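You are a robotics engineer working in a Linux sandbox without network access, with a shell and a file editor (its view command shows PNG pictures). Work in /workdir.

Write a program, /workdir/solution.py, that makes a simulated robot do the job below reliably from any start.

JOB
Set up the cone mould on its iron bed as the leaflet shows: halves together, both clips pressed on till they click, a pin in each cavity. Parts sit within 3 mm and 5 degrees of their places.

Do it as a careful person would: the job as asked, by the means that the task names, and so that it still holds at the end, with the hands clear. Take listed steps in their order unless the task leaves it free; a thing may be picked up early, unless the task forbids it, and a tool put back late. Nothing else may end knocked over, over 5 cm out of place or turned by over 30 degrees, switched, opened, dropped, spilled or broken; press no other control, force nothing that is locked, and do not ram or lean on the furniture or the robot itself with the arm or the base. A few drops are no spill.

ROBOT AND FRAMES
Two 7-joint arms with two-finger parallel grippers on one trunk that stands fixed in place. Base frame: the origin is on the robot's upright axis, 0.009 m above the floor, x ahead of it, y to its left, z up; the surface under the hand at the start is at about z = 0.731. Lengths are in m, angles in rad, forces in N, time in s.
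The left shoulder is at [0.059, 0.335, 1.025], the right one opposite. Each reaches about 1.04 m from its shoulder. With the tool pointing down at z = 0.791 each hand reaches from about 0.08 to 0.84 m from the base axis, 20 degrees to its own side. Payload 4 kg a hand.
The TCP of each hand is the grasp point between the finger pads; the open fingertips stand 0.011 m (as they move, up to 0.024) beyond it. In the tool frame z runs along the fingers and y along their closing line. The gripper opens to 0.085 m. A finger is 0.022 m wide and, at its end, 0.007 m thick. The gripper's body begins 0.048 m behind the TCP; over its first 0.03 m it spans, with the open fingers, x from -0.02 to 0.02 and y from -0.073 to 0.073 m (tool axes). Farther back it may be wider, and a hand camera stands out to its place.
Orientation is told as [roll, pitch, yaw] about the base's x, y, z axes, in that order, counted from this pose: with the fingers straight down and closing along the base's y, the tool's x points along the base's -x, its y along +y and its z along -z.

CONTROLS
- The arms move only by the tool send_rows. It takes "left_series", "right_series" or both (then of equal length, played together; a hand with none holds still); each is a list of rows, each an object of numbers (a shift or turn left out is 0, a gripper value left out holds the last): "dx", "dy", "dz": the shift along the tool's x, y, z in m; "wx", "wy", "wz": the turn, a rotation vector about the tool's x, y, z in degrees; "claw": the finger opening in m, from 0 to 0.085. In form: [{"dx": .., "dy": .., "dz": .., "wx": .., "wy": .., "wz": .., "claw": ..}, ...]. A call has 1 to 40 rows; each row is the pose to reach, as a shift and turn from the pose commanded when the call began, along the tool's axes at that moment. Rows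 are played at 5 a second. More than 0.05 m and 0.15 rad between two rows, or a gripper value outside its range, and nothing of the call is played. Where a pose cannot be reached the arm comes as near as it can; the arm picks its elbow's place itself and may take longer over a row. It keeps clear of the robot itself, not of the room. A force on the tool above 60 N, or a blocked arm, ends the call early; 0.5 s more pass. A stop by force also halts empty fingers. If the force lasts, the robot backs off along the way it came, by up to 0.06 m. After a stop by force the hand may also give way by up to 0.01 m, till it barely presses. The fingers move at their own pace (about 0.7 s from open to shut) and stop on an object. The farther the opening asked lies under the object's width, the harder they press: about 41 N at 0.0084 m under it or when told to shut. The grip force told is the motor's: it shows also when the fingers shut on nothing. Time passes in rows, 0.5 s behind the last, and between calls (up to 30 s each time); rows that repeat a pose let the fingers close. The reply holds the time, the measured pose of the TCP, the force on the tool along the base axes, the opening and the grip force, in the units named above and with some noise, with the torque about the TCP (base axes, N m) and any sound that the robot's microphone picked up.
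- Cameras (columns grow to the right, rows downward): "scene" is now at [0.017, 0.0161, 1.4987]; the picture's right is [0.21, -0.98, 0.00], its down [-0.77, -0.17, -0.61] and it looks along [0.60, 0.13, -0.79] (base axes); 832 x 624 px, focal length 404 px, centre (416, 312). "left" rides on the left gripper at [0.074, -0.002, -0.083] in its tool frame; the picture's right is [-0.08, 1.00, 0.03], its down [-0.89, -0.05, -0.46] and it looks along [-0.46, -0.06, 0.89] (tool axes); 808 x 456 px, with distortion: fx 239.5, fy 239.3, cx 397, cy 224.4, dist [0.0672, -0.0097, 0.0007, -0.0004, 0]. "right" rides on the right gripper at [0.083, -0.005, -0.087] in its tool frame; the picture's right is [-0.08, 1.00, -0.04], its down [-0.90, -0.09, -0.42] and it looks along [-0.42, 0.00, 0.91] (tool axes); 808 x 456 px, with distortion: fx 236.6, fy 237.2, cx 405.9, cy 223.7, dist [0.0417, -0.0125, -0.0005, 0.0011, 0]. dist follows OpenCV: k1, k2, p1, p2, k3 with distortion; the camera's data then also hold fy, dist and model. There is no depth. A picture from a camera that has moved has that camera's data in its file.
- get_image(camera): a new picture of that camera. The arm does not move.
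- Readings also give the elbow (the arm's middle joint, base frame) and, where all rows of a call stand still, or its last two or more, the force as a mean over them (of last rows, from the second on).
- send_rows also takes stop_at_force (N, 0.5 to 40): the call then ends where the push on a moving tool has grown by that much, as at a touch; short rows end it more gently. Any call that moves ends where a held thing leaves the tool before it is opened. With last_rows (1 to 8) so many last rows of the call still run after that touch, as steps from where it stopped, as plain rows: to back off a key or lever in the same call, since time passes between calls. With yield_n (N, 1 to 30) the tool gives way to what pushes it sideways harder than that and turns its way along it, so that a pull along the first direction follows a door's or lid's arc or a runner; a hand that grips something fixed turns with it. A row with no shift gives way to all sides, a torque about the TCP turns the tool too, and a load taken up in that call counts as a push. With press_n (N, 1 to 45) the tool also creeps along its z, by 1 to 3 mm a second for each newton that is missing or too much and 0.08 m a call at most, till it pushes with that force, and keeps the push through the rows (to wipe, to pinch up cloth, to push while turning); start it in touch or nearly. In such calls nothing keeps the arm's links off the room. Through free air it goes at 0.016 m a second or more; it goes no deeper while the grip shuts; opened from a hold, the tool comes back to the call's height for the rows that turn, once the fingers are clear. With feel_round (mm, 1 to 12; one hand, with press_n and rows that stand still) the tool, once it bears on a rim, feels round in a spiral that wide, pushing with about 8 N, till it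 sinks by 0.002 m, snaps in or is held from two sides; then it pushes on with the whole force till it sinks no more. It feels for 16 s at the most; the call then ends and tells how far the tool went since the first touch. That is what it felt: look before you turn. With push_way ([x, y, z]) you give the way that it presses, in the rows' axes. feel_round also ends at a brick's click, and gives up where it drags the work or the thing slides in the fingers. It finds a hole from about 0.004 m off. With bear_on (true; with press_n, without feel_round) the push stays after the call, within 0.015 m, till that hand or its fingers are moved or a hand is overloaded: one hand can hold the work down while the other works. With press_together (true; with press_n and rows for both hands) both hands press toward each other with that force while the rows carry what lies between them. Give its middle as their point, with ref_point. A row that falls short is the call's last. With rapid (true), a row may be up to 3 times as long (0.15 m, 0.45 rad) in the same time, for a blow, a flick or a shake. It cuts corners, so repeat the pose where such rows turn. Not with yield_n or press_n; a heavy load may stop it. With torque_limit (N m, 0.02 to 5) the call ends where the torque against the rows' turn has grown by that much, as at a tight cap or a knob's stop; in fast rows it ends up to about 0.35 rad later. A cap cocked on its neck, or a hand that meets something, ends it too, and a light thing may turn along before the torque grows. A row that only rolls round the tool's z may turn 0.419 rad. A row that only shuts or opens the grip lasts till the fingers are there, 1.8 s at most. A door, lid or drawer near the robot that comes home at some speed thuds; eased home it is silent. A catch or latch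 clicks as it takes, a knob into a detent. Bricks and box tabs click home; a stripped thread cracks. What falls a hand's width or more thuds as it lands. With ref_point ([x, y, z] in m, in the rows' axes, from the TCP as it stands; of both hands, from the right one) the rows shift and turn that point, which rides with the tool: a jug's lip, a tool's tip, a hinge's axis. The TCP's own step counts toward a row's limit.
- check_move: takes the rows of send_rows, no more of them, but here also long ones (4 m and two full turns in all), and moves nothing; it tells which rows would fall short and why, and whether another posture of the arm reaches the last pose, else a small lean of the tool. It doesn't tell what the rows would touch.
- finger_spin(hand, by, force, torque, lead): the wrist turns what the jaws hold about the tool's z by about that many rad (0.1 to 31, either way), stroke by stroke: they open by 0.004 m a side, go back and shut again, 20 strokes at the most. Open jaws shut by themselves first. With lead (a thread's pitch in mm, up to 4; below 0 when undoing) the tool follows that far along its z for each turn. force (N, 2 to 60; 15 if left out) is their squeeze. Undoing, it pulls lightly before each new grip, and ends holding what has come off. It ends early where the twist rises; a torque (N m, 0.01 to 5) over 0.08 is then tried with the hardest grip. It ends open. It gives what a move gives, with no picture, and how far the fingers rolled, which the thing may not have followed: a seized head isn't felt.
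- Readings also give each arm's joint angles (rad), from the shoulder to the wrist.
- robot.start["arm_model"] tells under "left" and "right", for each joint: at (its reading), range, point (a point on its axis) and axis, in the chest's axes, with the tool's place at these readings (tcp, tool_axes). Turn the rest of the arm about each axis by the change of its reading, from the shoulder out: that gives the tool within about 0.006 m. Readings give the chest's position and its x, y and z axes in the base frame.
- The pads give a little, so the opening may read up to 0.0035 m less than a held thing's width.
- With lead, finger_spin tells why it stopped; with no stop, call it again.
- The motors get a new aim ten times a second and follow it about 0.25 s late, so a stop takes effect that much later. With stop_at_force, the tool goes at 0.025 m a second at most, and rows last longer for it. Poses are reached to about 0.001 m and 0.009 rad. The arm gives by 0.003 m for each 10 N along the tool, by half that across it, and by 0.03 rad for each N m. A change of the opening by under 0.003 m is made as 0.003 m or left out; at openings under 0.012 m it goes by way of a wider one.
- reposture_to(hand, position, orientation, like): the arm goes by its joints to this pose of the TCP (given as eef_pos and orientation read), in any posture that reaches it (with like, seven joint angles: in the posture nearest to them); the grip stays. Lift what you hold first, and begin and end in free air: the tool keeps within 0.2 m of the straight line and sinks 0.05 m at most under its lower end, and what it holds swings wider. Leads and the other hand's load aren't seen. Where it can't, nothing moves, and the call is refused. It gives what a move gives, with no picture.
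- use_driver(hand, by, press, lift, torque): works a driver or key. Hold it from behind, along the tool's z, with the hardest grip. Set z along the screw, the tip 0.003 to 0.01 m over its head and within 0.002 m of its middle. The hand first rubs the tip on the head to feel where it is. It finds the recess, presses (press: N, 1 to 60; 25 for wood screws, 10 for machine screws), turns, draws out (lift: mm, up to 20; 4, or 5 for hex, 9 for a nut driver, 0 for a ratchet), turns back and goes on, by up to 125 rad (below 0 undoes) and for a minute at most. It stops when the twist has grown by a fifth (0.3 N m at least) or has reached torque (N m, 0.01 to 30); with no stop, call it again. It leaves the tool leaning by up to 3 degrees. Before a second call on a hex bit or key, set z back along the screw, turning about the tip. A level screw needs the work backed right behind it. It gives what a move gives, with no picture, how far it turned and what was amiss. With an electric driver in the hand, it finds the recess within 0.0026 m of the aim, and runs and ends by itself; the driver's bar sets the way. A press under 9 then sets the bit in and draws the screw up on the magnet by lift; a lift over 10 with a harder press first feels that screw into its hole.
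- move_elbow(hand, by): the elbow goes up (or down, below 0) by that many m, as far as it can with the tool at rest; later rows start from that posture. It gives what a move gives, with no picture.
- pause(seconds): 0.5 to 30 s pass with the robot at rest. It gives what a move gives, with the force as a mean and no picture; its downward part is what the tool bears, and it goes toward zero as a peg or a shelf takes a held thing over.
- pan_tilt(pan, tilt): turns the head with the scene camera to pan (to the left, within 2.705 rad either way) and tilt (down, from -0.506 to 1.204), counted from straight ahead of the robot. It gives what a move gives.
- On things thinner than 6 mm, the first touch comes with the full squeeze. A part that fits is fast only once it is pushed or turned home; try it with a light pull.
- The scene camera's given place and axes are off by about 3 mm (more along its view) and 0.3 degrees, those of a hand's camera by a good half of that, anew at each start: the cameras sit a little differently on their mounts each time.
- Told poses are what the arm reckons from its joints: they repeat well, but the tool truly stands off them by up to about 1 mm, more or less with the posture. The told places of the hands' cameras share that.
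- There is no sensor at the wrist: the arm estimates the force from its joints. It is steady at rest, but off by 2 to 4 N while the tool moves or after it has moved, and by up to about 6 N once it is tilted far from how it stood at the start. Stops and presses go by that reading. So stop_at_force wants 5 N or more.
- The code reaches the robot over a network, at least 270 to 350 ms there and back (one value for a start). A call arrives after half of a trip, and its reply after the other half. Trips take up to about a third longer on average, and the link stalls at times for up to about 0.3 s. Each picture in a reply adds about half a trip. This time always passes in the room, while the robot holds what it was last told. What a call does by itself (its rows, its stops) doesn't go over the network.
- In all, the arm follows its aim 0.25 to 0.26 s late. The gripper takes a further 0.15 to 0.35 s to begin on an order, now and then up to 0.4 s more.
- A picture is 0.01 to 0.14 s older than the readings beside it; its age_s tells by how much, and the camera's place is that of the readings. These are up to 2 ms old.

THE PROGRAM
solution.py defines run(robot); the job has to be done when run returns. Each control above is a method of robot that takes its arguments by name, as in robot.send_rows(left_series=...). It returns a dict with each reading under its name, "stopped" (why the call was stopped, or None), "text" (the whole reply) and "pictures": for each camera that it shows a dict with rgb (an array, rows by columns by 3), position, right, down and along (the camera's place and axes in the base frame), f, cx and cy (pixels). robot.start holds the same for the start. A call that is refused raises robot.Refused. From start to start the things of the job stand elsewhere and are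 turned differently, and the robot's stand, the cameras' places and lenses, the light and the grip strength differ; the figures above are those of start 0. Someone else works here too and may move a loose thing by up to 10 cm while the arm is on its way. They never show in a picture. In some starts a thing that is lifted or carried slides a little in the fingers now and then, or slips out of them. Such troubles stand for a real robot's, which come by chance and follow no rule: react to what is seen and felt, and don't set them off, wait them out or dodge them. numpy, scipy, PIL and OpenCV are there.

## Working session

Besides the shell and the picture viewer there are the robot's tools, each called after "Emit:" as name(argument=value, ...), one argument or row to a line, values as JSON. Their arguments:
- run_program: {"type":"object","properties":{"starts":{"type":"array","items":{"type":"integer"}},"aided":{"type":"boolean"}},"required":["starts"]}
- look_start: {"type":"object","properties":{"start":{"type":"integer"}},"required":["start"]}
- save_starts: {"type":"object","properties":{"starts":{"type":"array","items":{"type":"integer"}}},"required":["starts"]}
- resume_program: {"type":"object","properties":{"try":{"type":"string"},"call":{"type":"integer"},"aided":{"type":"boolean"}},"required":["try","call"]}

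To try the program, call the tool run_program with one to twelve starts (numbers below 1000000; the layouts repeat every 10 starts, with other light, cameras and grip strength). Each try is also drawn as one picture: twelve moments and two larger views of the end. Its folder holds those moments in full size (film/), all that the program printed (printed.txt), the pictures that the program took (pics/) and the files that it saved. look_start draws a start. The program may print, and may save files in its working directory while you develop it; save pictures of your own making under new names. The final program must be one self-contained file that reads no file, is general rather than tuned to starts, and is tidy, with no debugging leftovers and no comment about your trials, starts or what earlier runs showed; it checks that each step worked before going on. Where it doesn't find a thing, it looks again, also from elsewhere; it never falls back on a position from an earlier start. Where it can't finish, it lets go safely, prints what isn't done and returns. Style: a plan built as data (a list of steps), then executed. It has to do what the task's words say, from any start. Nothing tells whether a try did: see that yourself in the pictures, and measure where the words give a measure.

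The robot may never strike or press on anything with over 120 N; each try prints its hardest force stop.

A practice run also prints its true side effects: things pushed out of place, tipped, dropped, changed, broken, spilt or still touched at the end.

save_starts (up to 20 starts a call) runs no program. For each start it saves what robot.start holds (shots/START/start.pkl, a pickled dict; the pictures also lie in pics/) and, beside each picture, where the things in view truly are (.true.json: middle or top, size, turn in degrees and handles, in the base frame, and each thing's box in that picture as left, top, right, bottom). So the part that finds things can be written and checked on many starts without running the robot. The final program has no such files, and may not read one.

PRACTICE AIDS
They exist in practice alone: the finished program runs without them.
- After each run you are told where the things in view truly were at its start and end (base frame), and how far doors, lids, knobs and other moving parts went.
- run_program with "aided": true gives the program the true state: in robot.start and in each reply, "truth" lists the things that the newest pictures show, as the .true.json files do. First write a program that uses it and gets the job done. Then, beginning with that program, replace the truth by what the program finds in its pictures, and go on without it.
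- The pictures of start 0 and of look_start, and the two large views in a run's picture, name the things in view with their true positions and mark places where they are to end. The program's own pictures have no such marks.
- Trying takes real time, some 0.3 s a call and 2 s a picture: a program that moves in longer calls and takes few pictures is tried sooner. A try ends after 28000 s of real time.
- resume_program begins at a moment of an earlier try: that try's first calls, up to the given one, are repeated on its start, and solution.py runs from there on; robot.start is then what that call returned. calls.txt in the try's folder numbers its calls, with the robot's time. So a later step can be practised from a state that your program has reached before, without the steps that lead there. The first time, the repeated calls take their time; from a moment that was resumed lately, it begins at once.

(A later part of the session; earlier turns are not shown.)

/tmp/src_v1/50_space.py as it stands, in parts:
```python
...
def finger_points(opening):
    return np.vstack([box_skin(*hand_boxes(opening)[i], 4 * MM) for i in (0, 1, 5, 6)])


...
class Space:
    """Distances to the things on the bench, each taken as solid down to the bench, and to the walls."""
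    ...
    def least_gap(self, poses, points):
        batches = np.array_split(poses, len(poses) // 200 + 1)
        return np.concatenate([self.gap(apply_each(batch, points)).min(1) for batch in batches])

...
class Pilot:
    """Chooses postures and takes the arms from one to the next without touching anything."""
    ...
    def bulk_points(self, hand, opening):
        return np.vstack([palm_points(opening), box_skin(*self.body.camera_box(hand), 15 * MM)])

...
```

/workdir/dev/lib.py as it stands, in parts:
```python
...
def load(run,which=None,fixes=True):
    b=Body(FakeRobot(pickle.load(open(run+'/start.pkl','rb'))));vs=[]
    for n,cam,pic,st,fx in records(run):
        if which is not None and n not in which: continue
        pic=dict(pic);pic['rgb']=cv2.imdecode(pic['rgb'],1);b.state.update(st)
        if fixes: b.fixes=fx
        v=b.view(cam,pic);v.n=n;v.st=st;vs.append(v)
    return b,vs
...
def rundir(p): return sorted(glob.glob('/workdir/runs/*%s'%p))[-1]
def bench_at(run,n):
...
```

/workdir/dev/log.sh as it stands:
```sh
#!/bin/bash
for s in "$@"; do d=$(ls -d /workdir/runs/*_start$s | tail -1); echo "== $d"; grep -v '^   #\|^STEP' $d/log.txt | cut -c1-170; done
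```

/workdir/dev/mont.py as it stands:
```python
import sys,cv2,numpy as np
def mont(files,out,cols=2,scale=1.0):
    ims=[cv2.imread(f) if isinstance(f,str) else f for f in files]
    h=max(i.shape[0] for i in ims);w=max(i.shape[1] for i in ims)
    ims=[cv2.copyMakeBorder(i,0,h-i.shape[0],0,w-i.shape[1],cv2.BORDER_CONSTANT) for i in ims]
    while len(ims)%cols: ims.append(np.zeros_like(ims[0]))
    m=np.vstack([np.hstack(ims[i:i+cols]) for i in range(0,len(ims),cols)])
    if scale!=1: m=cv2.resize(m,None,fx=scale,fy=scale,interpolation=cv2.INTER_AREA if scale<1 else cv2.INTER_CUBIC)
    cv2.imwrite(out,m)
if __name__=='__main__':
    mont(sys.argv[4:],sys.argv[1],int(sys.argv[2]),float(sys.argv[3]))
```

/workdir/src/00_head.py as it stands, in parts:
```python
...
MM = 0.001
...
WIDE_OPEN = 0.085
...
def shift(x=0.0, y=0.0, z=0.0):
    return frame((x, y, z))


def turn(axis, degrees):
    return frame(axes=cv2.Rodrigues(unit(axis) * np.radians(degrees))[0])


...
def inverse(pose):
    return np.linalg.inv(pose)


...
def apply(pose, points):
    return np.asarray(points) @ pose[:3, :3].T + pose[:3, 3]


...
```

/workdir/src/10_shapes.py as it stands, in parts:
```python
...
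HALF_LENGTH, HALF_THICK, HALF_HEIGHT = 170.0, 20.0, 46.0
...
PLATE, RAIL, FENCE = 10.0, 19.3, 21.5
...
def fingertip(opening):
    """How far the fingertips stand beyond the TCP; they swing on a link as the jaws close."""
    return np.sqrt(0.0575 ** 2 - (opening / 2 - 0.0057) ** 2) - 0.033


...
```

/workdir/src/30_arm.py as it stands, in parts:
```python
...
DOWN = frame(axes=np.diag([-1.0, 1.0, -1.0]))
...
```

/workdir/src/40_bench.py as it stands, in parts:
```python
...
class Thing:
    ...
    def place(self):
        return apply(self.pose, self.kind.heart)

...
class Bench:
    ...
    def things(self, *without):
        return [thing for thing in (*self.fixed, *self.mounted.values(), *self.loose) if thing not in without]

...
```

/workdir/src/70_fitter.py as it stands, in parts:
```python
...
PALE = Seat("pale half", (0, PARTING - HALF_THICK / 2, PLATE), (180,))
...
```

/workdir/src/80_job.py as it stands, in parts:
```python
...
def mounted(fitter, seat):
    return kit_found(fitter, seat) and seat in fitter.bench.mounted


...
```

```bash
cd /workdir && cat src/50_space.py src/60_grips.py; cat dev/trace.py; cat dev/lib.py
```

```text
# ---------------------------------------------------------------------------------------------
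# Free space and ways through it
# ---------------------------------------------------------------------------------------------

def box_skin(low, high, spacing):
    axes = [np.linspace(a, b, int((b - a) / spacing) + 2) for a, b in zip(low, high)]
    points = np.stack(np.meshgrid(*axes), -1).reshape(-1, 3)
    return points[((points == low) | (points == high)).any(1)]


def finger_points(opening):
    return np.vstack([box_skin(*hand_boxes(opening)[i], 4 * MM) for i in (0, 1, 5, 6)])


def palm_points(opening):
    return np.vstack([box_skin(*corners, 13 * MM) for corners in np.delete(hand_boxes(opening), (0, 1, 5, 6), 0)])


class Space:
    """Distances to the things on the bench, each taken as solid down to the bench, and to the walls."""

    LEVELS = np.r_[0:90:2, 90:420:15] * MM

    def __init__(self, bench, things):
        self.bench = bench
        self.to_map = shift(-bench.left, -bench.front) @ inverse(bench.bed.pose)
        self.extent = np.array([bench.right + 0.25 - bench.left, bench.back - bench.front])
        heights = np.zeros((self.extent / MM).astype(int), np.float32)
        for thing in things:
            for piece in thing.shape.pieces:
                self.draw(heights, apply(self.to_map @ thing.pose, piece))
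        clutter = np.zeros_like(heights)
        spots = apply(self.to_map, bench.clutter)
        clutter[self.cells(spots, heights.shape)] = spots[:, 2]
        heights = np.maximum(heights, cv2.dilate(clutter, np.ones((5, 5), np.uint8)))
        self.gaps = np.empty((len(self.LEVELS), *heights.shape), np.uint8)
        below = np.full(heights.shape, 255, np.uint8)
        for i, (z, rise) in enumerate(zip(self.LEVELS, np.diff(self.LEVELS, prepend=0))):
            beside = cv2.distanceTransform((heights <= z).astype(np.uint8), cv2.DIST_L2, 5)
            self.gaps[i] = below = np.minimum(cv2.convertScaleAbs(np.minimum(beside, 200), alpha=2),
                                              cv2.add(below, round(2 * rise / MM)))

    @staticmethod
    def cells(points, shape):
        return tuple(np.clip(np.rint(points[..., i] / MM).astype(int), 0, shape[i] - 1) for i in (0, 1))

    def draw(self, heights, corners):
        rows, columns = (slice(cells.min(), cells.max() + 1) for cells in self.cells(corners, heights.shape))
        spots = np.moveaxis(np.mgrid[rows, columns], 0, -1) * MM
        faces = np.unique(ConvexHull(corners).equations.round(7), axis=0)
        up = np.where(np.abs(faces[:, 2]) < 1e-6, 1e-6, faces[:, 2])
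        crossings = (0.3 * MM - spots @ faces[:, :2].T - faces[:, 3]) / up
        top, bottom = crossings[..., up > 0].min(-1), crossings[..., up < 0].max(-1)
        heights[rows, columns] = np.maximum(heights[rows, columns], np.where(top >= bottom, top, 0))

    def gap(self, points):
        """Distance from each point to the nearest thing or wall; the bench top does not count."""
        points = apply(self.to_map, points)
        layer = np.clip(np.searchsorted(self.LEVELS, points[..., 2]) - 1, 0, None)
        things = (self.gaps[(layer, *self.cells(points, self.gaps.shape[1:]))] - 1.0) * (MM / 2)
        things += np.maximum(points[..., 2] - self.LEVELS[-1], 0)
        return np.minimum(things, np.minimum(points[..., 0], self.extent[1] - points[..., 1]) - 0.008)

    def least_gap(self, poses, points):
        batches = np.array_split(poses, len(poses) // 200 + 1)
        return np.concatenate([self.gap(apply_each(batch, points)).min(1) for batch in batches])

    def least_height(self, poses, points):
        return (poses[:, 2, :3] @ points.T).min(1) + poses[:, 2, 3] - self.bench.z


def other_hand(hand):
    return HANDS[1 - HANDS.index(hand)]


def tool_pose(x, y, z, yaw, tilt):
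    """At yaw 180 the camera is on the far side; tilt swings the fingers toward the camera's side."""
    return shift(x, y, z) @ turn(Z, yaw) @ turn(Y, tilt) @ DOWN


PARKED = {"left": tool_pose(0.33, 0.31, 1.08, 150, 10), "right": tool_pose(0.33, -0.42, 1.08, -150, 10)}


def shortfall(value, wanted):
    """0 where the value is as large as wanted, rising to 1 where it is zero."""
    return np.maximum(1 - value / wanted, 0) ** 2


class Pilot:
    """Chooses postures and takes the arms from one to the next without touching anything."""

    STYLES = np.array(list(itertools.product((-45, -20, 0, 20, 45), (1, -1))))

    def __init__(self, body):
        self.body = body
        self.parked = {hand: body.arms[hand].postures(PARKED[hand][None], np.array([5]), np.array([1]))[0][0]
                       for hand in HANDS}

    def bulk_points(self, hand, opening):
        return np.vstack([palm_points(opening), box_skin(*self.body.camera_box(hand), 15 * MM)])

    def arm_gap(self, hand, joints, space, others):
        """Least distance of the links from the room, the head's post and the other arm in the posture others."""
        centres, radii = self.body.arms[hand].balls(joints)
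        post = norm(centres[..., :2]) - 0.09
        gaps = np.minimum(np.minimum(space.gap(centres), centres[..., 2] - space.bench.z), post)
        other = self.body.arms[other_hand(hand)]
        balls, sizes = other.balls([others])
        gripper = apply(other.forward([others])[0][0], [(0.02, 0, -0.06)])
        apart = norm(centres[:, :, None] - np.vstack([balls[0], gripper])) - np.r_[sizes, 0.11]
        return (np.minimum(gaps, apart.min(-1)) - radii).min(1)

    def stances(self, hand, poses, rise, space):
        """For each pose and each style of posture, its cost and the posture at rise above that pose."""
        arm, count = self.body.arms[hand], len(self.STYLES)
        swivel, bend = np.tile(self.STYLES, (len(poses), 1)).T
        poses = np.repeat(poses, count, axis=0)
        costs, raised = np.full(len(poses), np.inf), np.zeros((len(poses), 7))
        if len(poses):
            low, fine = arm.postures(poses, swivel, bend)
            fine &= arm.room(low) > 0.12
            if fine.any():
                low = low[fine]
                high, reached = arm.settle(low, shift(z=rise) @ poses[fine])
                room = np.minimum(arm.room(low), arm.room(high))
                gap = np.minimum(*(self.arm_gap(hand, q, space, self.parked[other_hand(hand)]) for q in (low, high)))
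                drift = np.abs(high - low).max(1)
                cost = (3 * shortfall(room, 0.5) + 3 * shortfall(gap, 0.06) + shortfall(np.abs(low[:, 5]), 0.5)
                        + drift + 0.3 * (swivel[fine] / 45) ** 2)
                costs[fine] = np.where(reached & (room > 0.12) & (gap > 0.012) & (drift < 0.7), cost, np.inf)
                raised[fine] = high
        return costs.reshape(-1, count), raised.reshape(-1, count, 7)

    def way_gaps(self, hand, joints, space, points):
        """For each posture of a way, how far arm, hand and load stay from everything."""
        poses = self.body.arms[hand].forward(joints)[0]
        return np.min([space.least_gap(poses, points), space.least_height(poses, points) - 0.04,
                       self.arm_gap(hand, joints, space, self.body.joints(other_hand(hand)))], axis=0)

    def way(self, hand, start, goal, space, points):
        """A free way from one posture to another, with the gap that it keeps at every step, or None.

        The joints turn evenly while the TCP keeps to a straight line, to its own arc, or to a bow."""
        arm = self.body.arms[hand]
        ends = arm.forward([start, goal])[0][:, :3, 3]
        count = int(max(8, np.abs(goal - start).max() / 0.1, norm(ends[1] - ends[0]) / 0.025))
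        first, last = np.minimum(self.way_gaps(hand, np.array([start, goal]), space, points) - 3 * MM, 0.015)
        open_air = np.array([0.5, 0.4 * arm.shoulder[1], 0]) - ends.mean(0) * (1, 1, 0)
        bows = ((0, 0), (0.03, 0), (0.07, 0), (0.05, 0.5), (0.13, 0), (0.13, 0.6), (0.22, 0.3), (0.22, 1))
        for (rise, pull), straightness in itertools.product(bows, ((1, 1, 1), (0, 0, 1), (0, 0, 0))):
            share = np.linspace(0, 1, count + int(rise / 0.012) + 1)[:, None]
            joints = start + share * (goal - start)
            poses = arm.forward(joints)[0]
            poses[:, :3, 3] += (ends[0] + share * (ends[1] - ends[0]) - poses[:, :3, 3]) * straightness
            poses[:, :3, 3] += (1 - np.abs(2 * share - 1) ** 3) * (rise * Z + pull * open_air)
            joints, reached = arm.settle(joints, poses, 6)
            wanted = np.interp(share[:, 0], (0, 0.3, 0.7, 1), (first, 0.015, 0.015, last))
            if reached.all() and self.passable(hand, joints, space, points, wanted):
                return joints, poses, wanted
        return None

    def route(self, hand, goal, space, points):
        """Ways that lead from where the arm is to a posture, if need be by a stop in open air."""
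        start, arm = self.body.joints(hand), self.body.arms[hand]
        direct = self.way(hand, start, goal, space, points)
        if direct:
            return [direct]
        stops = (start + goal + self.parked[hand]) / 3 + np.random.default_rng(0).normal(0, 0.4, (200, 7))
        stops = stops[(arm.room(stops) > 0.2) & (self.way_gaps(hand, stops, space, points) > 0.04)]
        for stop in sorted(stops, key=lambda q: norm(q - start) + norm(q - goal))[:6] + [self.parked[hand]]:
            there = self.way(hand, start, stop, space, points)
            onward = there and self.way(hand, stop, goal, space, points)
            if onward:
                return [there, onward]
        raise NoWay(f"the {hand} arm has no free way")

    def passable(self, hand, joints, space, points, wanted):
        room = self.body.arms[hand].room(joints)
        return (room.min() >= min(0.04, room[0] - 0.01) and np.abs(np.diff(joints, axis=0)).max() < 0.35
                and (self.way_gaps(hand, joints, space, points) >= wanted).all())

    def travel(self, hand, goal, space, load=np.zeros((0, 3))):
        """Take the arm to a posture. load is the points of what it holds, in the tool frame."""
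        body, arm = self.body, self.body.arms[hand]
        points = np.vstack([finger_points(body.opening(hand))[::3], self.bulk_points(hand, body.opening(hand)), load])
        for joints, poses, wanted in self.route(hand, goal, space, points):
            followed = [body.joints(hand)]
            for pose in poses[1:]:
                followed.append(arm.settle(followed[-1][None], pose[None], 3)[0][0])
            followed = np.array(followed)
            astray = np.abs(followed[-1] - joints[-1]).max()
            if (astray < 0.8 and self.passable(hand, followed, space, points, wanted)
                    and self.passable(hand, np.linspace(followed[-1], joints[-1], 5), space, points, wanted[-1])):
                stopped = body.glide(hand, *poses[1:], stride=0.04) or (astray > 0.15 and body.swing(hand, joints[-1]))
            else:
                stopped = self.swing_along(hand, joints, space, points, wanted)
            if stopped:
                raise Setback(f"the {hand} arm was stopped on its way: {stopped}")

    def swing_along(self, hand, joints, space, points, wanted):
        """Follow a way by the joints, in as few stretches as keep close to it."""
        arm, here = self.body.arms[hand], 0
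        places = arm.forward(joints)[0][:, :3, 3]
        while here < len(joints) - 1:
            for there in range(len(joints) - 1, here, -1):
                stretch = np.linspace(joints[here], joints[there], there - here + 1)
                close = norm(arm.forward(stretch)[0][:, :3, 3] - places[here:there + 1]).max() < 0.04
                if close and self.passable(hand, stretch, space, points, wanted[here:there + 1]):
                    break
            stopped = self.body.swing(hand, joints[there])
            if stopped:
                return stopped
            here = there
        return None


# ---------------------------------------------------------------------------------------------
# Choosing grips
# ---------------------------------------------------------------------------------------------

HOVER = 0.065


@dataclass(eq=False)
class Site:
    """Where a part can be pinched: a point that goes between the ends of the pads, the closing line,
    the width there and the points on which the pads can bear. Some sites serve only to move it."""
    centre: np.ndarray
    across: np.ndarray
    width: float
    bearing: np.ndarray
    cost: float = 0.0
    mounts: bool = True
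    leans: tuple = (0,)


def grip_sites(thing, size):
    mm, name = size * MM, thing.kind.name

    def site(centre, across, width, bearing, *rest):
        return Site(np.array(centre) * mm, across, width * mm, bearing * mm, *rest)

    if name == "clip":
        wide = (-6, -2, 2, 6)
        return ([site((0, 0, z), Y, CLIP_SPAN, box(wide, (0,), (0, -4, -8, -12))) for z in (-6, -8)]
                + [site((0, 0, -10), Y, CLIP_SPAN, box(wide, (0,), (-8, -12, -16)), 0.5, False)]
                + [site((0, 0, CLIP_BACK / 2), Z, CLIP_BACK, box(wide, wide, (0,)), 1.0, False, (0, -15, 15))])
    if name == "pin":
        sideways = heading(np.cross(thing.pose[2, :3], Z))
        lines = [turn(Z, sideways + spin)[:3, 0] for spin in range(0, 180, 20)]
        handle, needle = box((0,), (0,), np.arange(8, 26, 2)), box((0,), (0,), np.arange(-28, -10, 2))
        return ([site((0, 0, z), line, PIN_HANDLE, handle) for z in (17, 20, 23) for line in lines]
                + [site((0, 0, z), line, 3.7, needle, 1.5, False) for z in (-19, -25) for line in lines])
    land = np.array([-4, 0, 4])
    return ([site((x, 0, z), Y, HALF_THICK, box(x + land, (0,), (30, 34, 38, 42)), cost, True, (0, -12, 12))
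             for x, z, cost in ((0, 33, 0), (-31, 33, 0.4), (31, 33, 0.4), (-62, 38, 1.5), (62, 38, 1.5))]
            + [site((x, 0, 8), Y, HALF_THICK, box(x + land, (0,), (4, 8, 12)), 1.5, False) for x in (-62, 62)]
            + [site((x, 0, HALF_HEIGHT / 2), Z, HALF_HEIGHT, box(x + land, land, (0,)), 1.0, False) for x in (-66, 66)])


@dataclass(eq=False)
class Grip:
    """The tool's pose in the part's frame as it closes, and the part's pose in the tool's once it has."""
    site: Site
    tool: np.ndarray
    held: np.ndarray
    opening: float
    cost: float


def in_boxes(points, boxes, margin):
    return ((points[:, None] > boxes[:, 0] - margin) & (points[:, None] < boxes[:, 1] + margin)).all(-1).any()


def grips(thing, space):
    """The grips that fingers coming straight down can take on the thing."""
    found = []
    for site in grip_sites(thing, space.bench.size):
        centre, across, tip = apply(thing.pose, site.centre), thing.pose[:3, :3] @ site.across, fingertip(site.width)
        if abs(across[2]) > 0.45:
            continue
        shut = finger_points(site.width)
        jaws = [(site.width + spare * MM, finger_points(site.width + spare * MM), aside * MM * Y, cost)
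                for spare, aside, cost in ((24, 0, 0), (15, 0, 0.3), (8, 0, 1), (10, 3.5, 2), (10, -3.5, 2))]
        down = unit(across * across[2] - Z)
        for line, tilt, lean in itertools.product((across, -across), np.arange(-45, 70, 7.5), site.leans):
            upright = frame(centre, np.c_[np.cross(line, down), line, down])
            tool = upright @ turn(Y, tilt) @ shift(z=9 * MM - tip)
            tool[2, 3] += max(0, 1.2 * MM - space.least_height(tool[None], shut)[0])
            held = inverse(tool) @ thing.pose
            bearing, skin = apply(held, site.bearing), apply(held, thing.shape.skin)
            hold = (ramp(np.abs(bearing[:, 0]), 11 * MM, 8 * MM) * ramp(bearing[:, 2], tip, tip - 3 * MM)).mean()
            if hold < 0.35 or in_boxes(skin, hand_boxes(site.width + 4 * MM), 1.5 * MM):
                continue
            tool = about(centre, turn(upright[:3, 0], lean)) @ tool
            passing = np.vstack([skin - drop * tool[2, :3] for drop in (0, 0.012, 0.025)])
            options = []
            for opening, points, aside, cost in jaws:
                if options and cost > options[-1].cost:
                    break
                gap = space.least_gap(tool[None], np.vstack([shut, points]) + aside)[0]
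                if (gap > MM and space.least_height(tool[None], points + aside)[0] > 0
                        and not in_boxes(passing - aside, hand_boxes(opening), MM)):
                    options.append(Grip(site, inverse(thing.pose) @ tool @ frame(aside), held, opening,
                                        cost + 3 * shortfall(gap, 7 * MM)))
            if options:
                grip = min(options, key=lambda option: option.cost)
                grip.cost += site.cost + 4 * (1 - hold) ** 2 + abs(lean) / 8 + abs(across[2]) + 0.3 * (tilt / 45) ** 2
                found.append(grip)
    return found


@dataclass(eq=False)
class Transfer:
    """How a thing gets to a goal: the hand, its grip, and the postures above the two places."""
    cost: float
    thing: Thing
    hand: str
    grip: Grip
    goal: np.ndarray
    above_thing: np.ndarray
    above_goal: np.ndarray


def approaches(pilot, hand, tools, openings, space):
    """For each tool pose and style of posture, the cost of coming down to it and the posture above it."""
    costs = np.full((len(tools), len(pilot.STYLES)), np.inf)
    raised = np.zeros((*costs.shape, 7))
    for opening in np.unique(openings):
        chosen = np.flatnonzero(openings == opening)
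        poses, fingers, bulk = tools[chosen], finger_points(opening), pilot.bulk_points(hand, opening)
        opened = np.vstack([finger_points(WIDE_OPEN)[::5], pilot.bulk_points(hand, WIDE_OPEN)[::2]])
        near = np.minimum(space.least_gap(poses, fingers), space.least_height(poses, fingers) * 20 + 0.01)
        far = np.min([space.least_gap(poses, bulk), space.least_height(poses, bulk),
                      space.least_gap(shift(z=HOVER) @ poses, opened)], axis=0)
        free = (near > 0.5 * MM) & (far > 2 * MM)
        stance_costs, raised[chosen[free]] = pilot.stances(hand, poses[free], HOVER, space)
        costs[chosen[free]] = stance_costs + 3 * (shortfall(near, 5 * MM) + shortfall(far, 12 * MM))[free, None]
    return costs, raised


def transfers(pilot, thing, choices, goals, goal_costs, space):
    """The best way for each hand to bring the thing to one of the goals with one of the grips."""
    found = []
    for hand in HANDS if choices else ():
        takes, above_thing = approaches(pilot, hand, thing.pose @ np.array([grip.tool for grip in choices]),
                                        np.array([grip.opening for grip in choices]), space)
        takes += np.array([grip.cost for grip in choices])[:, None]
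        takes += 0.1 * np.abs(above_thing - pilot.body.joints(hand)).max(-1)
        best = [i for i in np.argsort(takes.min(1))[:60] if np.isfinite(takes[i].min())]
        if not best:
            continue
        tools = np.vstack([goals @ inverse(choices[i].held) for i in best])
        openings = np.repeat([choices[i].site.width + 5 * MM for i in best], len(goals))
        puts, above_goal = approaches(pilot, hand, tools, openings, space)
        puts, above_goal = puts.reshape(len(best), len(goals), -1), above_goal.reshape(len(best), len(goals), -1, 7)
        turning = np.abs(above_goal[:, :, :, None] - above_thing[best][:, None, None]).sum(-1)
        totals = (puts + goal_costs[:, None])[..., None] + takes[best][:, None, None] + 0.08 * turning
        i, goal, put, take = np.unravel_index(totals.argmin(), totals.shape)
        if np.isfinite(totals.min()):
            found.append(Transfer(totals.min(), thing, hand, choices[best[i]], goals[goal],
                                  above_thing[best[i], take], above_goal[i, goal, put]))
    return found


def handy_places(thing, space):
    """Poses on the open bench from which the thing is easier to mount, and how far each is from ideal.

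    A half that has fallen over is stood on its end, from where it can be turned upright."""
    bench, rests = space.bench, thing.kind.rests
    spots = bench.top(0.02, inset=0.11).reshape(-1, 3)
    if "half" not in thing.kind.name:
        rests, ideal = [rests[0], rests[0] @ turn(Z, 180)], 180 - heading(rests[0][:3, 2])
        needed = np.array([(*(unit(rests[0][:2, 2]) * far), max(0.005, far / 3 - 0.01)) for far in np.linspace(-0.04, 0.2, 9)])
    elif thing.pose[2, 2] > 0.8 or abs(thing.pose[2, 0]) > 0.8:
        rests, ideal = rests[:1], heading(bench.bed.pose[:3, 0]) + 180 * (thing.kind.name == "pale half")
        needed = box(np.linspace(-0.09, 0.09, 7), (0,), (0.005,))
    else:
        rests, ideal = [rests[2] @ twin for twin in thing.kind.twins], heading(bench.bed.pose[:3, 0])
        needed = ring(0.03, 0.005, 6)
    goals, costs = [], []
    for off in range(-120, 121, 30):
        poses = np.array([frame(spot) for spot in spots]) @ turn(Z, ideal + off)
        cost = 12 * shortfall(space.least_gap(poses, needed), 0.07) + 4 * norm(spots[:, :2] - (0.52, 0.08)) + (off / 50) ** 2
        goals += [poses[cost.argmin()] @ rest for rest in rests]
        costs += [cost.min()] * len(rests)
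    return np.array(goals), np.array(costs)


import pickle,time
np.set_printoptions(precision=3,suppress=True,linewidth=200)
_call=Body.call; _n=[0]
def call(self,control,**a):
    t=time.time()
    try: r=_call(self,control,**a)
    except Setback as e:
        print('   REFUSED',e); raise
    _n[0]+=1
    h=a.get('hand') or ('left' if 'left_series' in a else 'right' if 'right_series' in a else None)
    if control=='get_image':
        st={k:v for k,v in self.state.items() if k not in('pictures',)}
        pic=dict(r['pictures'][a['camera']]); pic['rgb']=cv2.imencode('.png',np.asarray(pic['rgb']))[1]
        pickle.dump((_n[0],a['camera'],pic,st,dict(self.fixes)),open('shots.pkl','ab'))
        print('   #%d image %s'%(_n[0],a['camera']))
    elif h and control!='check_move':
        rows=a.get(h+'_series')
        extra=[l for l in r['text'].split('\n') if not l.startswith(('left_','right_','time','chest','head','left joints','right joints'))]
        err=''
        if rows:
            l=rows[-1];A=self.aims[h]@nudge(np.r_[l['dx'],l['dy'],l['dz'],np.radians([l['wx'],l['wy'],l['wz']])]);err='e%s'%((self.pose(h)-A)[:3,3]*1e3).round(1)
        print('   #%d %.0f %s %s'%(_n[0],r['time'],control[:4],h[0]),len(rows) if rows else '',(np.array(r[h+'_eef_pos'])*1e3).round(1),err,'F',np.round(r[h+'_contact_force']).astype(int),'w%.1f'%(r[h+'_width']*1e3),*['%s=%s'%(k[:5],v) for k,v in a.items() if k not in('hand','position','orientation','like') and 'series' not in k],*[x.replace('the force on the tool changed by as much as was asked','TOUCH').split('; the commanded')[0] for x in extra],*[k for k in r if k not in self.robot.start and k!='stopped' and 'joints' not in k and 'mean' not in k])
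    else: print('   #%d'%_n[0],control,r['text'][:200].replace('\n',' '))
    return r
Body.call=call
def describe(t):
    T=t.thing.pose@t.grip.tool;G=t.goal@inverse(t.grip.held)
    return '%s %s>%s %.1f %s c%s o%.0f tilt %.0f>%.0f az %.0f>%.0f g%.1f'%(t.thing.kind.name,t.thing.place.round(3),t.goal[:3,3].round(3),t.cost,t.hand[0],(t.grip.site.centre*1e3).round().astype(int)[[0,2]],(t.grip.opening-t.grip.site.width)*1e3,angle(T[:3,2],-Z)*np.sign(T[2,0]),angle(G[:3,2],-Z)*np.sign(G[2,0]),heading(T[:3,2]),heading(G[:3,2]),t.grip.cost)
_stock=Fitter.take_stock
def stock(self,views):
    t=time.time();_stock(self,views)
    print('stock %.0fs'%(time.time()-t),' | '.join('%s q%.2f%s %s'%(x.kind.name[:4],x.quality,'' if x.resting else ' FREE',x.place.round(3)) for x in self.bench.loose))
    keep(self)
Fitter.take_stock=stock
def keep(F):
    B=F.bench;d=lambda t:(t.kind.name,t.pose,t.resting)
    pickle.dump((_n[0],B.size,(B.left,B.back,B.front),B.fixed[1].shape.pieces,[d(t) for t in B.fixed],{SEATS.index(s):d(t) for s,t in B.mounted.items()},[d(t) for t in B.loose],B.clutter,F.load and d(F.load)),open('bench.pkl','ab'))
_look=Fitter.look
def look(self):
    v=_look(self);keep(self);return v
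Fitter.look=look
class Tee:
    def __init__(s,f,o):s.f,s.o,s.b=f,o,''
    def write(s,t):
        s.f.write(t);s.b+=t
        while '\n' in s.b:
            l,s.b=s.b.split('\n',1)
            if l.startswith(('Not done','The cone','standing','EXC')+tuple(p.text for p in PLAN)): s.o.write('#%d %s\n'%(_n[0],l[:150]))
    def flush(s):pass
def logged(f):
    def run(robot):
        import sys,traceback
        out=sys.stdout; sys.stdout=Tee(open('log.txt','w',buffering=1),out)
        pickle.dump({k:v for k,v in robot.start.items()},open('start.pkl','wb'))
        try: f(robot)
        except Exception as e: traceback.print_exc(file=sys.stdout); print('EXC',repr(e))
        sys.stdout=out
    return run
import glob,pickle,sys,json,time,os
PIXEL_ORIGIN=0.5
for f in sorted(glob.glob('/workdir/src/*.py')): exec(compile(open(f).read(),f,'exec'))
from mont import mont
np.set_printoptions(precision=4,suppress=True,linewidth=160)
R0=np.diag([-1.,1,-1])
def draw(view,items,zoom=3,size=None,pad=25):
    pts=[]
    for shape,pose in items:
        m=match_edges(shape,view,inverse(view.pose)@pose,2)
        pts.append((view.project(apply(pose,m.points)),m))
    allp=np.vstack([p for p,m in pts]+[view.project(apply(pose,shape.middle[None]),True) for shape,pose in items])
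    h,w=view.open.shape
    x0,y0=np.clip(allp.min(0)-pad,0,[w-20,h-20]).astype(int);x1,y1=np.clip(allp.max(0)+pad,[x0+10,y0+10],[w,h]).astype(int)
    if size: zoom=min(size[0]/(x1-x0),size[1]/(y1-y0))
    im=(255*(np.clip(view.image[y0:y1,x0:x1,::-1],0,255)/255.)**0.7).astype(np.uint8)
    im=cv2.resize(im,None,fx=zoom,fy=zoom,interpolation=cv2.INTER_CUBIC)
    for p,m in pts:
        for q,o,wt in zip(p,m.offsets,m.weights):
            cv2.circle(im,tuple(np.rint((q-[x0,y0]+0.5)*zoom-0.5).astype(int)),1,(0,255,0) if abs(o)<0.8 and wt>0.2 else (255,0,255),-1)
    return im
class FakeRobot:
    class Refused(Exception): pass
    def __init__(s,start): s.start=start
def records(run):
    out=[]
    with open(run+'/shots.pkl','rb') as f:
        while True:
            try: out.append(pickle.load(f))
            except EOFError: return out
def load(run,which=None,fixes=True):
    b=Body(FakeRobot(pickle.load(open(run+'/start.pkl','rb'))));vs=[]
    for n,cam,pic,st,fx in records(run):
        if which is not None and n not in which: continue
        pic=dict(pic);pic['rgb']=cv2.imdecode(pic['rgb'],1);b.state.update(st)
        if fixes: b.fixes=fx
        v=b.view(cam,pic);v.n=n;v.st=st;vs.append(v)
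    return b,vs
def truth(i):
    seen={}
    for k in (i%10,i%10+10):
      for c in ['scene','left','right']:
        for t in json.load(open(f'/workdir/shots/{k}/pics/000_{c}.true.json'))['things']: seen[(t['name'],tuple(np.round(t['centre'],2)))]=t
    return list(seen.values())
def true_z(i): return [t for t in truth(i) if 'dark' in t['name']][0]['foot_top_z'][0]
def true_s(i): return [t for t in truth(i) if 'dark' in t['name']][0]['size'][0]/0.170
def world(i):
    F=pickle.load(open('/workdir/dev/found.pkl','rb'))[i]
    b,vs=load(f'runs/005_start{i}')
    B=Bench(F[0],F[1]);B.left,B.back,B.front=F[4]
    for v,p in zip(vs,F[3]):v.pose=p
    B.fixed.append(Thing(Kind('leaflet',Shape([p/MM for p in F[5]]),mimics=("wood", "brass", "red", "black")),F[2][1][1]))
    B.fixed.append(Thing(B.kinds['rack'],F[2][2][1]))
    B.loose=[Thing(B.kinds['dark half' if d=='dark' else n],p) for (n,p),d in zip(F[2][3:],F[6]) if d!='burr']
    for v in vs:B.tint(v)
    return b,vs,B
def rundir(p): return sorted(glob.glob('/workdir/runs/*%s'%p))[-1]
def bench_at(run,n):
    recs=[]
    with open(run+'/bench.pkl','rb') as f:
        while True:
            try: recs.append(pickle.load(f))
            except EOFError: break
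    _,size,bounds,lf,fixed,mounted,loose,clutter,load=[r for r in recs if r[0]>=n][0]
    B=Bench(fixed[0][1],size);B.left,B.back,B.front=bounds;B.clutter=clutter
    B.kinds['leaflet']=Kind('leaflet',Shape([p/MM for p in lf]),mimics=("wood", "brass", "red", "black"))
    T=lambda d:Thing(B.kinds[d[0]],d[1],resting=d[2])
    B.fixed+=[T(d) for d in fixed[1:]];B.mounted={SEATS[i]:T(d) for i,d in mounted.items()};B.loose=[T(d) for d in loose];B.load=load and T(load)
    return B
def sub(f,a,b):
    s=open(f).read();assert s.count(a)==1,(f,a,s.count(a));open(f,'w').write(s.replace(a,b))
```

```bash
cd /workdir && dev/log.sh 41 44 | cut -c1-200; ls runs | tail -20; ls runs/012_start41 runs/012_start41/film
```

```text
== /workdir/runs/012_start41
stock 8s pale q0.81 [ 0.676 -0.144  0.753] | dark q0.83 [0.462 0.092 0.753] | clip q0.62 [ 0.736 -0.002  0.738] | clip q0.65 [ 0.51  -0.148  0.738] | pin q0.65 [0.501 0.3
CARRY dark half [0.462 0.092 0.753]>[ 0.644 -0.012  0.74 ] 0.5 r c[ 0 32] o24 tilt 0>-0 az 175>-92 g0.0
seen dark half q0.79 [0.6 0.1]
load q0.73 [ 0.6 -0.7 -1.3] 0.5 q0.75 [ 0.7 -0.6 -1.5] 0.8
inspect dark half q0.81 [ 0.  -1.2  1. ] 0.1
CARRY pale half [ 0.676 -0.144  0.753]>[ 0.604 -0.01   0.74 ] 1.1 r c[ 0 32] o24 tilt -0>0 az -27>88 g0.0
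seen pale half q0.85 [0.9 0.2]
load q0.69 [ 1.  -0.2 -1. ] 0.3 q0.70 [ 1.1 -0.2 -1.3] 0.4
inspect pale half q0.84 [  0.2 -20.2   0.5] 0.5
push the halves together: neither hand can get there
inspect dark half q0.71 [-0.5 -0.6  0.7] 0.4
inspect pale half q0.82 [ -0.5 -19.6   0.5] 0.5
stock 2s clip q0.63 [ 0.736 -0.002  0.738] | clip q0.66 [ 0.51  -0.147  0.738] | pin q0.66 [0.695 0.326 0.743] | pin q0.65 [0.501 0.333 0.743] | pin q0.62 [0.593 0.198 0.
push the halves together: neither hand can get there
inspect dark half q0.74 [-0.3 -0.4  0.5] 0.8
inspect pale half q0.81 [ -0.3 -20.    0.9] 0.2
stock 2s clip q0.63 [ 0.736 -0.002  0.738] | clip q0.67 [ 0.51  -0.148  0.738] | pin q0.67 [0.501 0.333 0.743] | pin q0.66 [0.593 0.198 0.743] | pin q0.59 [0.696 0.326 0.
push the halves together: neither hand can get there
inspect dark half q0.73 [-0.6 -0.5  0.4] 0.8
inspect pale half q0.85 [ -0.8 -19.9   0.8] 0.3
stock 2s clip q0.65 [ 0.736 -0.002  0.738] | clip q0.66 [ 0.51  -0.147  0.738] | pin q0.67 [0.696 0.326 0.743] | pin q0.57 [0.501 0.333 0.743] | pin q0.62 [0.593 0.198 0.
push the halves together: neither hand can get there
inspect dark half q0.73 [-0.4 -0.7  0.7] 0.4
inspect pale half q0.82 [ -0.5 -19.9   0.9] 0.3
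stock 2s clip q0.63 [ 0.736 -0.002  0.738] | clip q0.66 [ 0.51  -0.147  0.738] | pin q0.67 [0.593 0.199 0.743] | pin q0.65 [0.696 0.326 0.743] | pin q0.68 [0.639 0.133 0.
push the halves together: neither hand can get there
inspect dark half q0.73 [-0.5 -0.3  0.4] 0.9
inspect pale half q0.81 [ -0.6 -19.9   0.8] 0.3
stock 2s clip q0.62 [ 0.736 -0.002  0.738] | clip q0.67 [ 0.51  -0.148  0.738] | pin q0.67 [0.501 0.333 0.742] | pin q0.65 [0.696 0.326 0.743] | pin q0.67 [0.593 0.198 0.
push the halves together: neither hand can get there
inspect dark half q0.72 [-0.5 -0.4  0.4] 0.9
inspect pale half q0.81 [ -0.6 -19.9   0.8] 0.4
stock 2s clip q0.64 [ 0.735 -0.002  0.738] | clip q0.63 [ 0.51  -0.147  0.738] | pin q0.67 [0.695 0.326 0.743] | pin q0.62 [0.501 0.333 0.743] | pin q0.66 [0.593 0.198 0.
push the halves together: neither hand can get there
inspect dark half q0.73 [-0.2 -0.1  0.6] 1.4
inspect pale half q0.79 [ -0.2 -20.2   1.2] 0.3
stock 2s clip q0.63 [ 0.735 -0.002  0.738] | clip q0.65 [ 0.51  -0.147  0.738] | pin q0.66 [0.501 0.333 0.743] | pin q0.66 [0.593 0.198 0.743] | pin q0.63 [0.696 0.326 0.
push the halves together: neither hand can get there
Not done: push the halves together; put the left clip on; press the left clip till it clicks; put the right clip on; press the right clip till it clicks; put a pin in cav
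== /workdir/runs/012_start44
stock 12s pale q0.83 [ 0.762 -0.212  0.772] | dark q0.74 [0.71  0.099 0.772] | clip q0.62 [ 0.542 -0.207  0.756] | clip q0.61 [ 0.639 -0.409  0.756] | pin q0.59 [0.658 0.
CARRY dark half [0.71  0.099 0.772]>[ 0.695 -0.044  0.758] 0.7 l c[ 0 34] o24 tilt 15>15 az -21>-90 g0.0
seen dark half q0.78 [0.7 0.1]
load q0.67 [-0.7  0.   0.1] 0.2 q0.67 [-0.7  0.   0.2] 0.4
inspect dark half q0.77 [-0.6  0.6  0.7] 0.7
CARRY pale half [ 0.762 -0.212  0.772]>[ 0.654 -0.044  0.758] 1.1 r c[ 0 34] o24 tilt 8>8 az 89>-90 g0.0
seen pale half q0.89 [1.  0.2]
load q0.72 [-0.4 -0.3 -0.3] 0.2 q0.72 [-0.4 -0.3 -0.3] 0.2
inspect pale half q0.91 [ -0.5 -19.9   1.1] 0.4
inspect dark half q0.83 [-0.5  0.8  1.1] 0.9
inspect pale half q0.91 [-0.3 -0.2  1.2] 0.5
CARRY clip [ 0.639 -0.409  0.756]>[0.685 0.034 0.806] 2.2 r c[ 0 -6] o24 tilt 60>-30 az -94>90 g1.3
seen clip q0.70 [0.9 0.4]
load q0.58 [ 0.3  0.  -0.4] 0.8 q0.57 [ 1.3 -0.  -1.1] 1.3
inspect pale half q0.90 [-0.5  0.2  1.7] 0.2
inspect clip q0.63 [0.6 0.4 2.8] 1.1
CARRY clip [ 0.542 -0.207  0.756]>[ 0.684 -0.12   0.806] 2.4 r c[ 0 -6] o24 tilt -30>60 az 44>90 g0.7
seen clip q0.68 [2.  0.1]
load q0.59 [-0.7  0.1  0.2] 0.7 q0.62 [-1.3  0.1  0.3] 2.3
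inspect pale half q0.79 [-0.   0.4  1.3] 0.3
inspect clip q0.62 [0.2 0.6 2.7] 0.3
CARRY pin [0.76 0.25 0.8 ]>[ 0.685 -0.092  0.806] 0.7 l c[ 0 18] o24 tilt 23>17 az -72>-72 g0.2
seen pin q0.65 [ 1.9 10. ]
put a pin in cavity 4: the pin is no longer where it was
inspect dark half q0.71 [0.  0.2 0.6] 1.2
inspect pale half q0.81 [ 0.2 -0.8  0.9] 0.3
inspect clip q0.71 [ 0.1 -0.   0.5] 0.5
inspect clip q0.72 [0.4 0.4 0.5] 0.5
inspect pin q0.19 [ 0.5 -8.1 -3.8] 24.9
stock 4s pin q0.70 [0.658 0.312 0.761] | pin q0.69 [0.836 0.151 0.762] | pin q0.71 [ 0.83  -0.101  0.762] | pin q0.70 FREE [0.759 0.25  0.8  ]
CARRY pin [0.759 0.25  0.8  ]>[ 0.684 -0.092  0.806] 0.7 l c[ 0 18] o24 tilt -8>-14 az 58>2 g0.1
seen pin q0.61 [ 1.4 16.7]
put a pin in cavity 4: the pin is no longer where it was
inspect dark half q0.82 [0.2 0.4 0.3] 1.2
inspect pale half q0.79 [ 0.5 -0.8  0.4] 0.3
inspect clip q0.68 [-0.2  0.3  0.3] 0.6
inspect clip q0.68 [0.1 0.7 0.3] 0.7
inspect pin q0.27 [-8.2 -9.5 -8.2] 11.4
stock 3s pin q0.64 [0.658 0.312 0.762] | pin q0.70 [0.836 0.151 0.761] | pin q0.72 [ 0.83  -0.101  0.761] | pin q0.67 FREE [0.76 0.25 0.8 ]
CARRY pin [0.76 0.25 0.8 ]>[ 0.683 -0.093  0.806] 0.7 l c[ 0 18] o24 tilt 16>16 az -7>-17 g0.2
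seen pin q0.54 [ 1.4 11.8]
put a pin in cavity 4: the pin is no longer where it was
inspect dark half q0.83 [0.3 0.6 0.4] 1.6
inspect pale half q0.79 [ 0.5 -0.9  0.4] 0.3
inspect clip q0.68 [-0.2  0.2  0.5] 0.4
inspect clip q0.72 [0.1 0.5 0.2] 0.3
inspect pin q0.21 [ 9.6 -8.6 -8.2] 15.6
stock 4s pin q0.63 [0.658 0.312 0.761] | pin q0.67 [0.836 0.151 0.762] | pin q0.69 [ 0.83  -0.101  0.761] | pin q0.66 FREE [0.759 0.25  0.8  ]
CARRY pin [0.759 0.25  0.8  ]>[ 0.683 -0.092  0.806] 0.8 l c[ 0 18] o24 tilt 8>13 az 58>-9 g0.1
seen pin q0.68 [ 1.3 13.2]
put a pin in cavity 4: the pin is no longer where it was
inspect dark half q0.82 [0.4 0.7 0.4] 1.6
inspect pale half q0.78 [ 0.5 -1.1  0.5] 0.5
inspect clip q0.64 [-0.1  0.5  0.4] 0.7
inspect clip q0.73 [0.2 0.3 0.4] 0.5
inspect pin q0.25 [-0.8 -6.9 -7.2] 10.9
stock 3s pin q0.62 [0.658 0.312 0.761] | pin q0.69 [0.836 0.151 0.762] | pin q0.68 [ 0.83  -0.101  0.762] | pin q0.63 FREE [0.76 0.25 0.8 ]
CARRY pin [0.76 0.25 0.8 ]>[ 0.683 -0.092  0.806] 0.8 l c[ 0 21] o24 tilt -38>-44 az 69>25 g0.4
seen pin q0.73 [1.1 1.6]
load q0.72 [-0.5  0.2 -0.4] 0.2 q0.72 [-0.6  0.2 -0.3] 0.6
inspect pin q0.73 [-0.4 -0.   1.4] 1.4
CARRY pin [0.658 0.312 0.761]>[ 0.683 -0.06   0.806] 1.6 l c[ 0 24] o24 tilt -22>80 az -4>-15 g0.5
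seen pin q0.73 [0.8 0. ]
load q0.59 [ 0.5 -0.  -0.4] 0.6 q0.68 [ 2.4  0.  -2.2] 0.4
inspect pin q0.62 [-0.5 -0.4  0.7] 1.0
CARRY pin [0.836 0.151 0.762]>[ 0.683 -0.028  0.806] 2.1 l c[ 0 21] o24 tilt 30>-73 az -28>-60 g0.3
seen pin q0.68 [0.4 1. ]
load q0.68 [ 0.3 -0.1 -0.4] 0.5 q0.69 [ 0.5 -0.1 -0.8] 1.0
inspect pin q0.49 [0.6 0.5 0.7] 1.7
CARRY pin [ 0.83  -0.101  0.762]>[0.515 0.075 0.761] 2.9 r c[  0 -20] o24 tilt 19>19 az 3>-95 g1.8
seen pin q0.64 [1.4 0.4]
load q0.36 [-0.2 -0.4 -0.1] 0.3 q0.38 [ 2.7 -0.4 -2.6] 0.5
left q0.58 [1.5 1. ]
CARRY pin [0.515 0.077 0.761]>[0.684 0.004 0.806] 1.3 r c[ 0 21] o24 tilt -30>73 az 1>-15 g0.4
seen pin q0.64 [3.8 0.5]
load q0.64 [ 0.5 -0.3 -0.3] 0.5 q0.66 [ 0.7 -0.2 -0.7] 0.5
inspect pin q0.71 [-1.6 -2.7  6.4] 0.6
inspect dark half q0.62 [0.  0.9 0.5] 1.6
inspect pale half q0.87 [ 0.3 -1.2  1.2] 0.3
inspect clip q0.69 [-0.2  0.2  0.9] 0.9
inspect clip q0.71 [-0.2  0.9  2.3] 1.0
inspect pin q0.71 [ 0.4 -0.7  1. ] 0.7
inspect pin q0.70 [ 0.1 -0.9  1.7] 1.5
inspect pin q0.69 [-0.4 -0.7  1.4] 1.2
inspect pin q0.69 [-0.1 -0.6  1.2] 0.8
The cone mould is set up.
005_start7
005_start8
005_start9
006_start20
006_start21
006_start22
006_start23
006_start24
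006_start27
006_start29
007_start32
008_start32
009_start32
010_start32
011_start42
011_start43
012_start40
012_start41
012_start44
012_start45
runs/012_start41:
bench.pkl
calls.txt
film
film.png
log.txt
pics
printed.txt
shots.pkl
solution.py
start.pkl

runs/012_start41/film:
00_0s.png
01_20s.png
02_39s.png
03_83s.png
04_103s.png
05_132s.png
06_151s.png
07_186s.png
08_212s.png
09_266s.png
10_302s.png
11_372s.png
```

```bash
cd /workdir && cat > dev/ex9.py <<'EOF'
from lib import *
run=rundir('012_start41')
B=bench_at(run,60)
b,vs=load(run,[1])
P=Pilot(b)
print({s.part:t.place for s,t in B.mounted.items()})
seat=PALE;bench=B
face = bench.bed.pose @ shift(0, (seat.place[1] - HALF_THICK / 2) * bench.size * MM, (PLATE * bench.size + 4) * MM)
tools=np.array([face @ turn(X, 15) @ shift(y=WIDE_OPEN / 2) @ turn(Z, yaw) @ turn(Y, tilt) @ DOWN @ shift(z=-fingertip(WIDE_OPEN)) for tilt in (0, 10, -10) for yaw in (0, 180)])
for t in B.things(B.mounted[PALE]):
    S=Space(B,[t])
    print(t.kind.name,apply(inverse(B.bed.pose),t.place),S.least_gap(tools,finger_points(WIDE_OPEN)),S.least_gap(tools,P.bulk_points('left',WIDE_OPEN)))
print(len(B.clutter), apply(inverse(B.bed.pose),B.clutter).min(0) if len(B.clutter) else 0, B.left,B.back,B.front,B.size)
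print(apply(inverse(B.bed.pose)@tools[0],finger_points(WIDE_OPEN)).min(0),apply(inverse(B.bed.pose)@tools[0],finger_points(WIDE_OPEN)).max(0))
EOF
python3 dev/ex9.py
```

```text
{'dark half': array([ 0.6432, -0.011 ,  0.7629]), 'pale half': array([ 0.6047, -0.0093,  0.7627])}
bed [-0.     -0.0147  0.0105] [-0.0005 -0.0005 -0.0005 -0.0005 -0.0005 -0.0005] [0.0355 0.0355 0.0315 0.0315 0.0315 0.0315]
leaflet [0.0157 0.2811 0.1372] [0.1245 0.1245 0.1225 0.1235 0.1235 0.1225] [0.127  0.127  0.1255 0.127  0.127  0.1255]
rack [-0.2704  0.0176  0.0222] [0.127 0.127 0.127 0.127 0.127 0.127] [0.127 0.127 0.127 0.127 0.127 0.127]
dark half [-0.0005  0.0093  0.033 ] [0.0185 0.0185 0.0185 0.0185 0.0185 0.0185] [0.0295 0.0295 0.0235 0.0235 0.0235 0.0235]
clip [-0.013   0.1013  0.008 ] [0.029 0.029 0.026 0.026 0.026 0.026] [0.0685 0.0685 0.0675 0.0635 0.0635 0.0675]
clip [ 0.141  -0.1179  0.0079] [0.127  0.127  0.1255 0.127  0.127  0.1255] [0.127  0.117  0.127  0.127  0.127  0.1045]
pin [-0.3394  0.0477  0.0129] [0.127 0.127 0.127 0.127 0.127 0.127] [0.127 0.127 0.127 0.127 0.127 0.127]
pin [-0.3388 -0.1469  0.0127] [0.127 0.127 0.127 0.127 0.127 0.127] [0.127 0.127 0.127 0.127 0.127 0.127]
pin [-0.2077 -0.0496  0.0129] [0.127 0.127 0.127 0.127 0.127 0.127] [0.127 0.127 0.127 0.127 0.127 0.127]
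pin [-0.144  -0.0011  0.0129] [0.124  0.124  0.124  0.1235 0.1235 0.124 ] [0.1035 0.127  0.127  0.127  0.0835 0.127 ]
3754 [ 0.174 -0.127  0.174] -0.5840000000000002 0.41800000000000015 -0.37600000000000017 0.9774650913304676
[-0.011  -0.0422  0.0118] [0.011  0.0728 0.0778]
```

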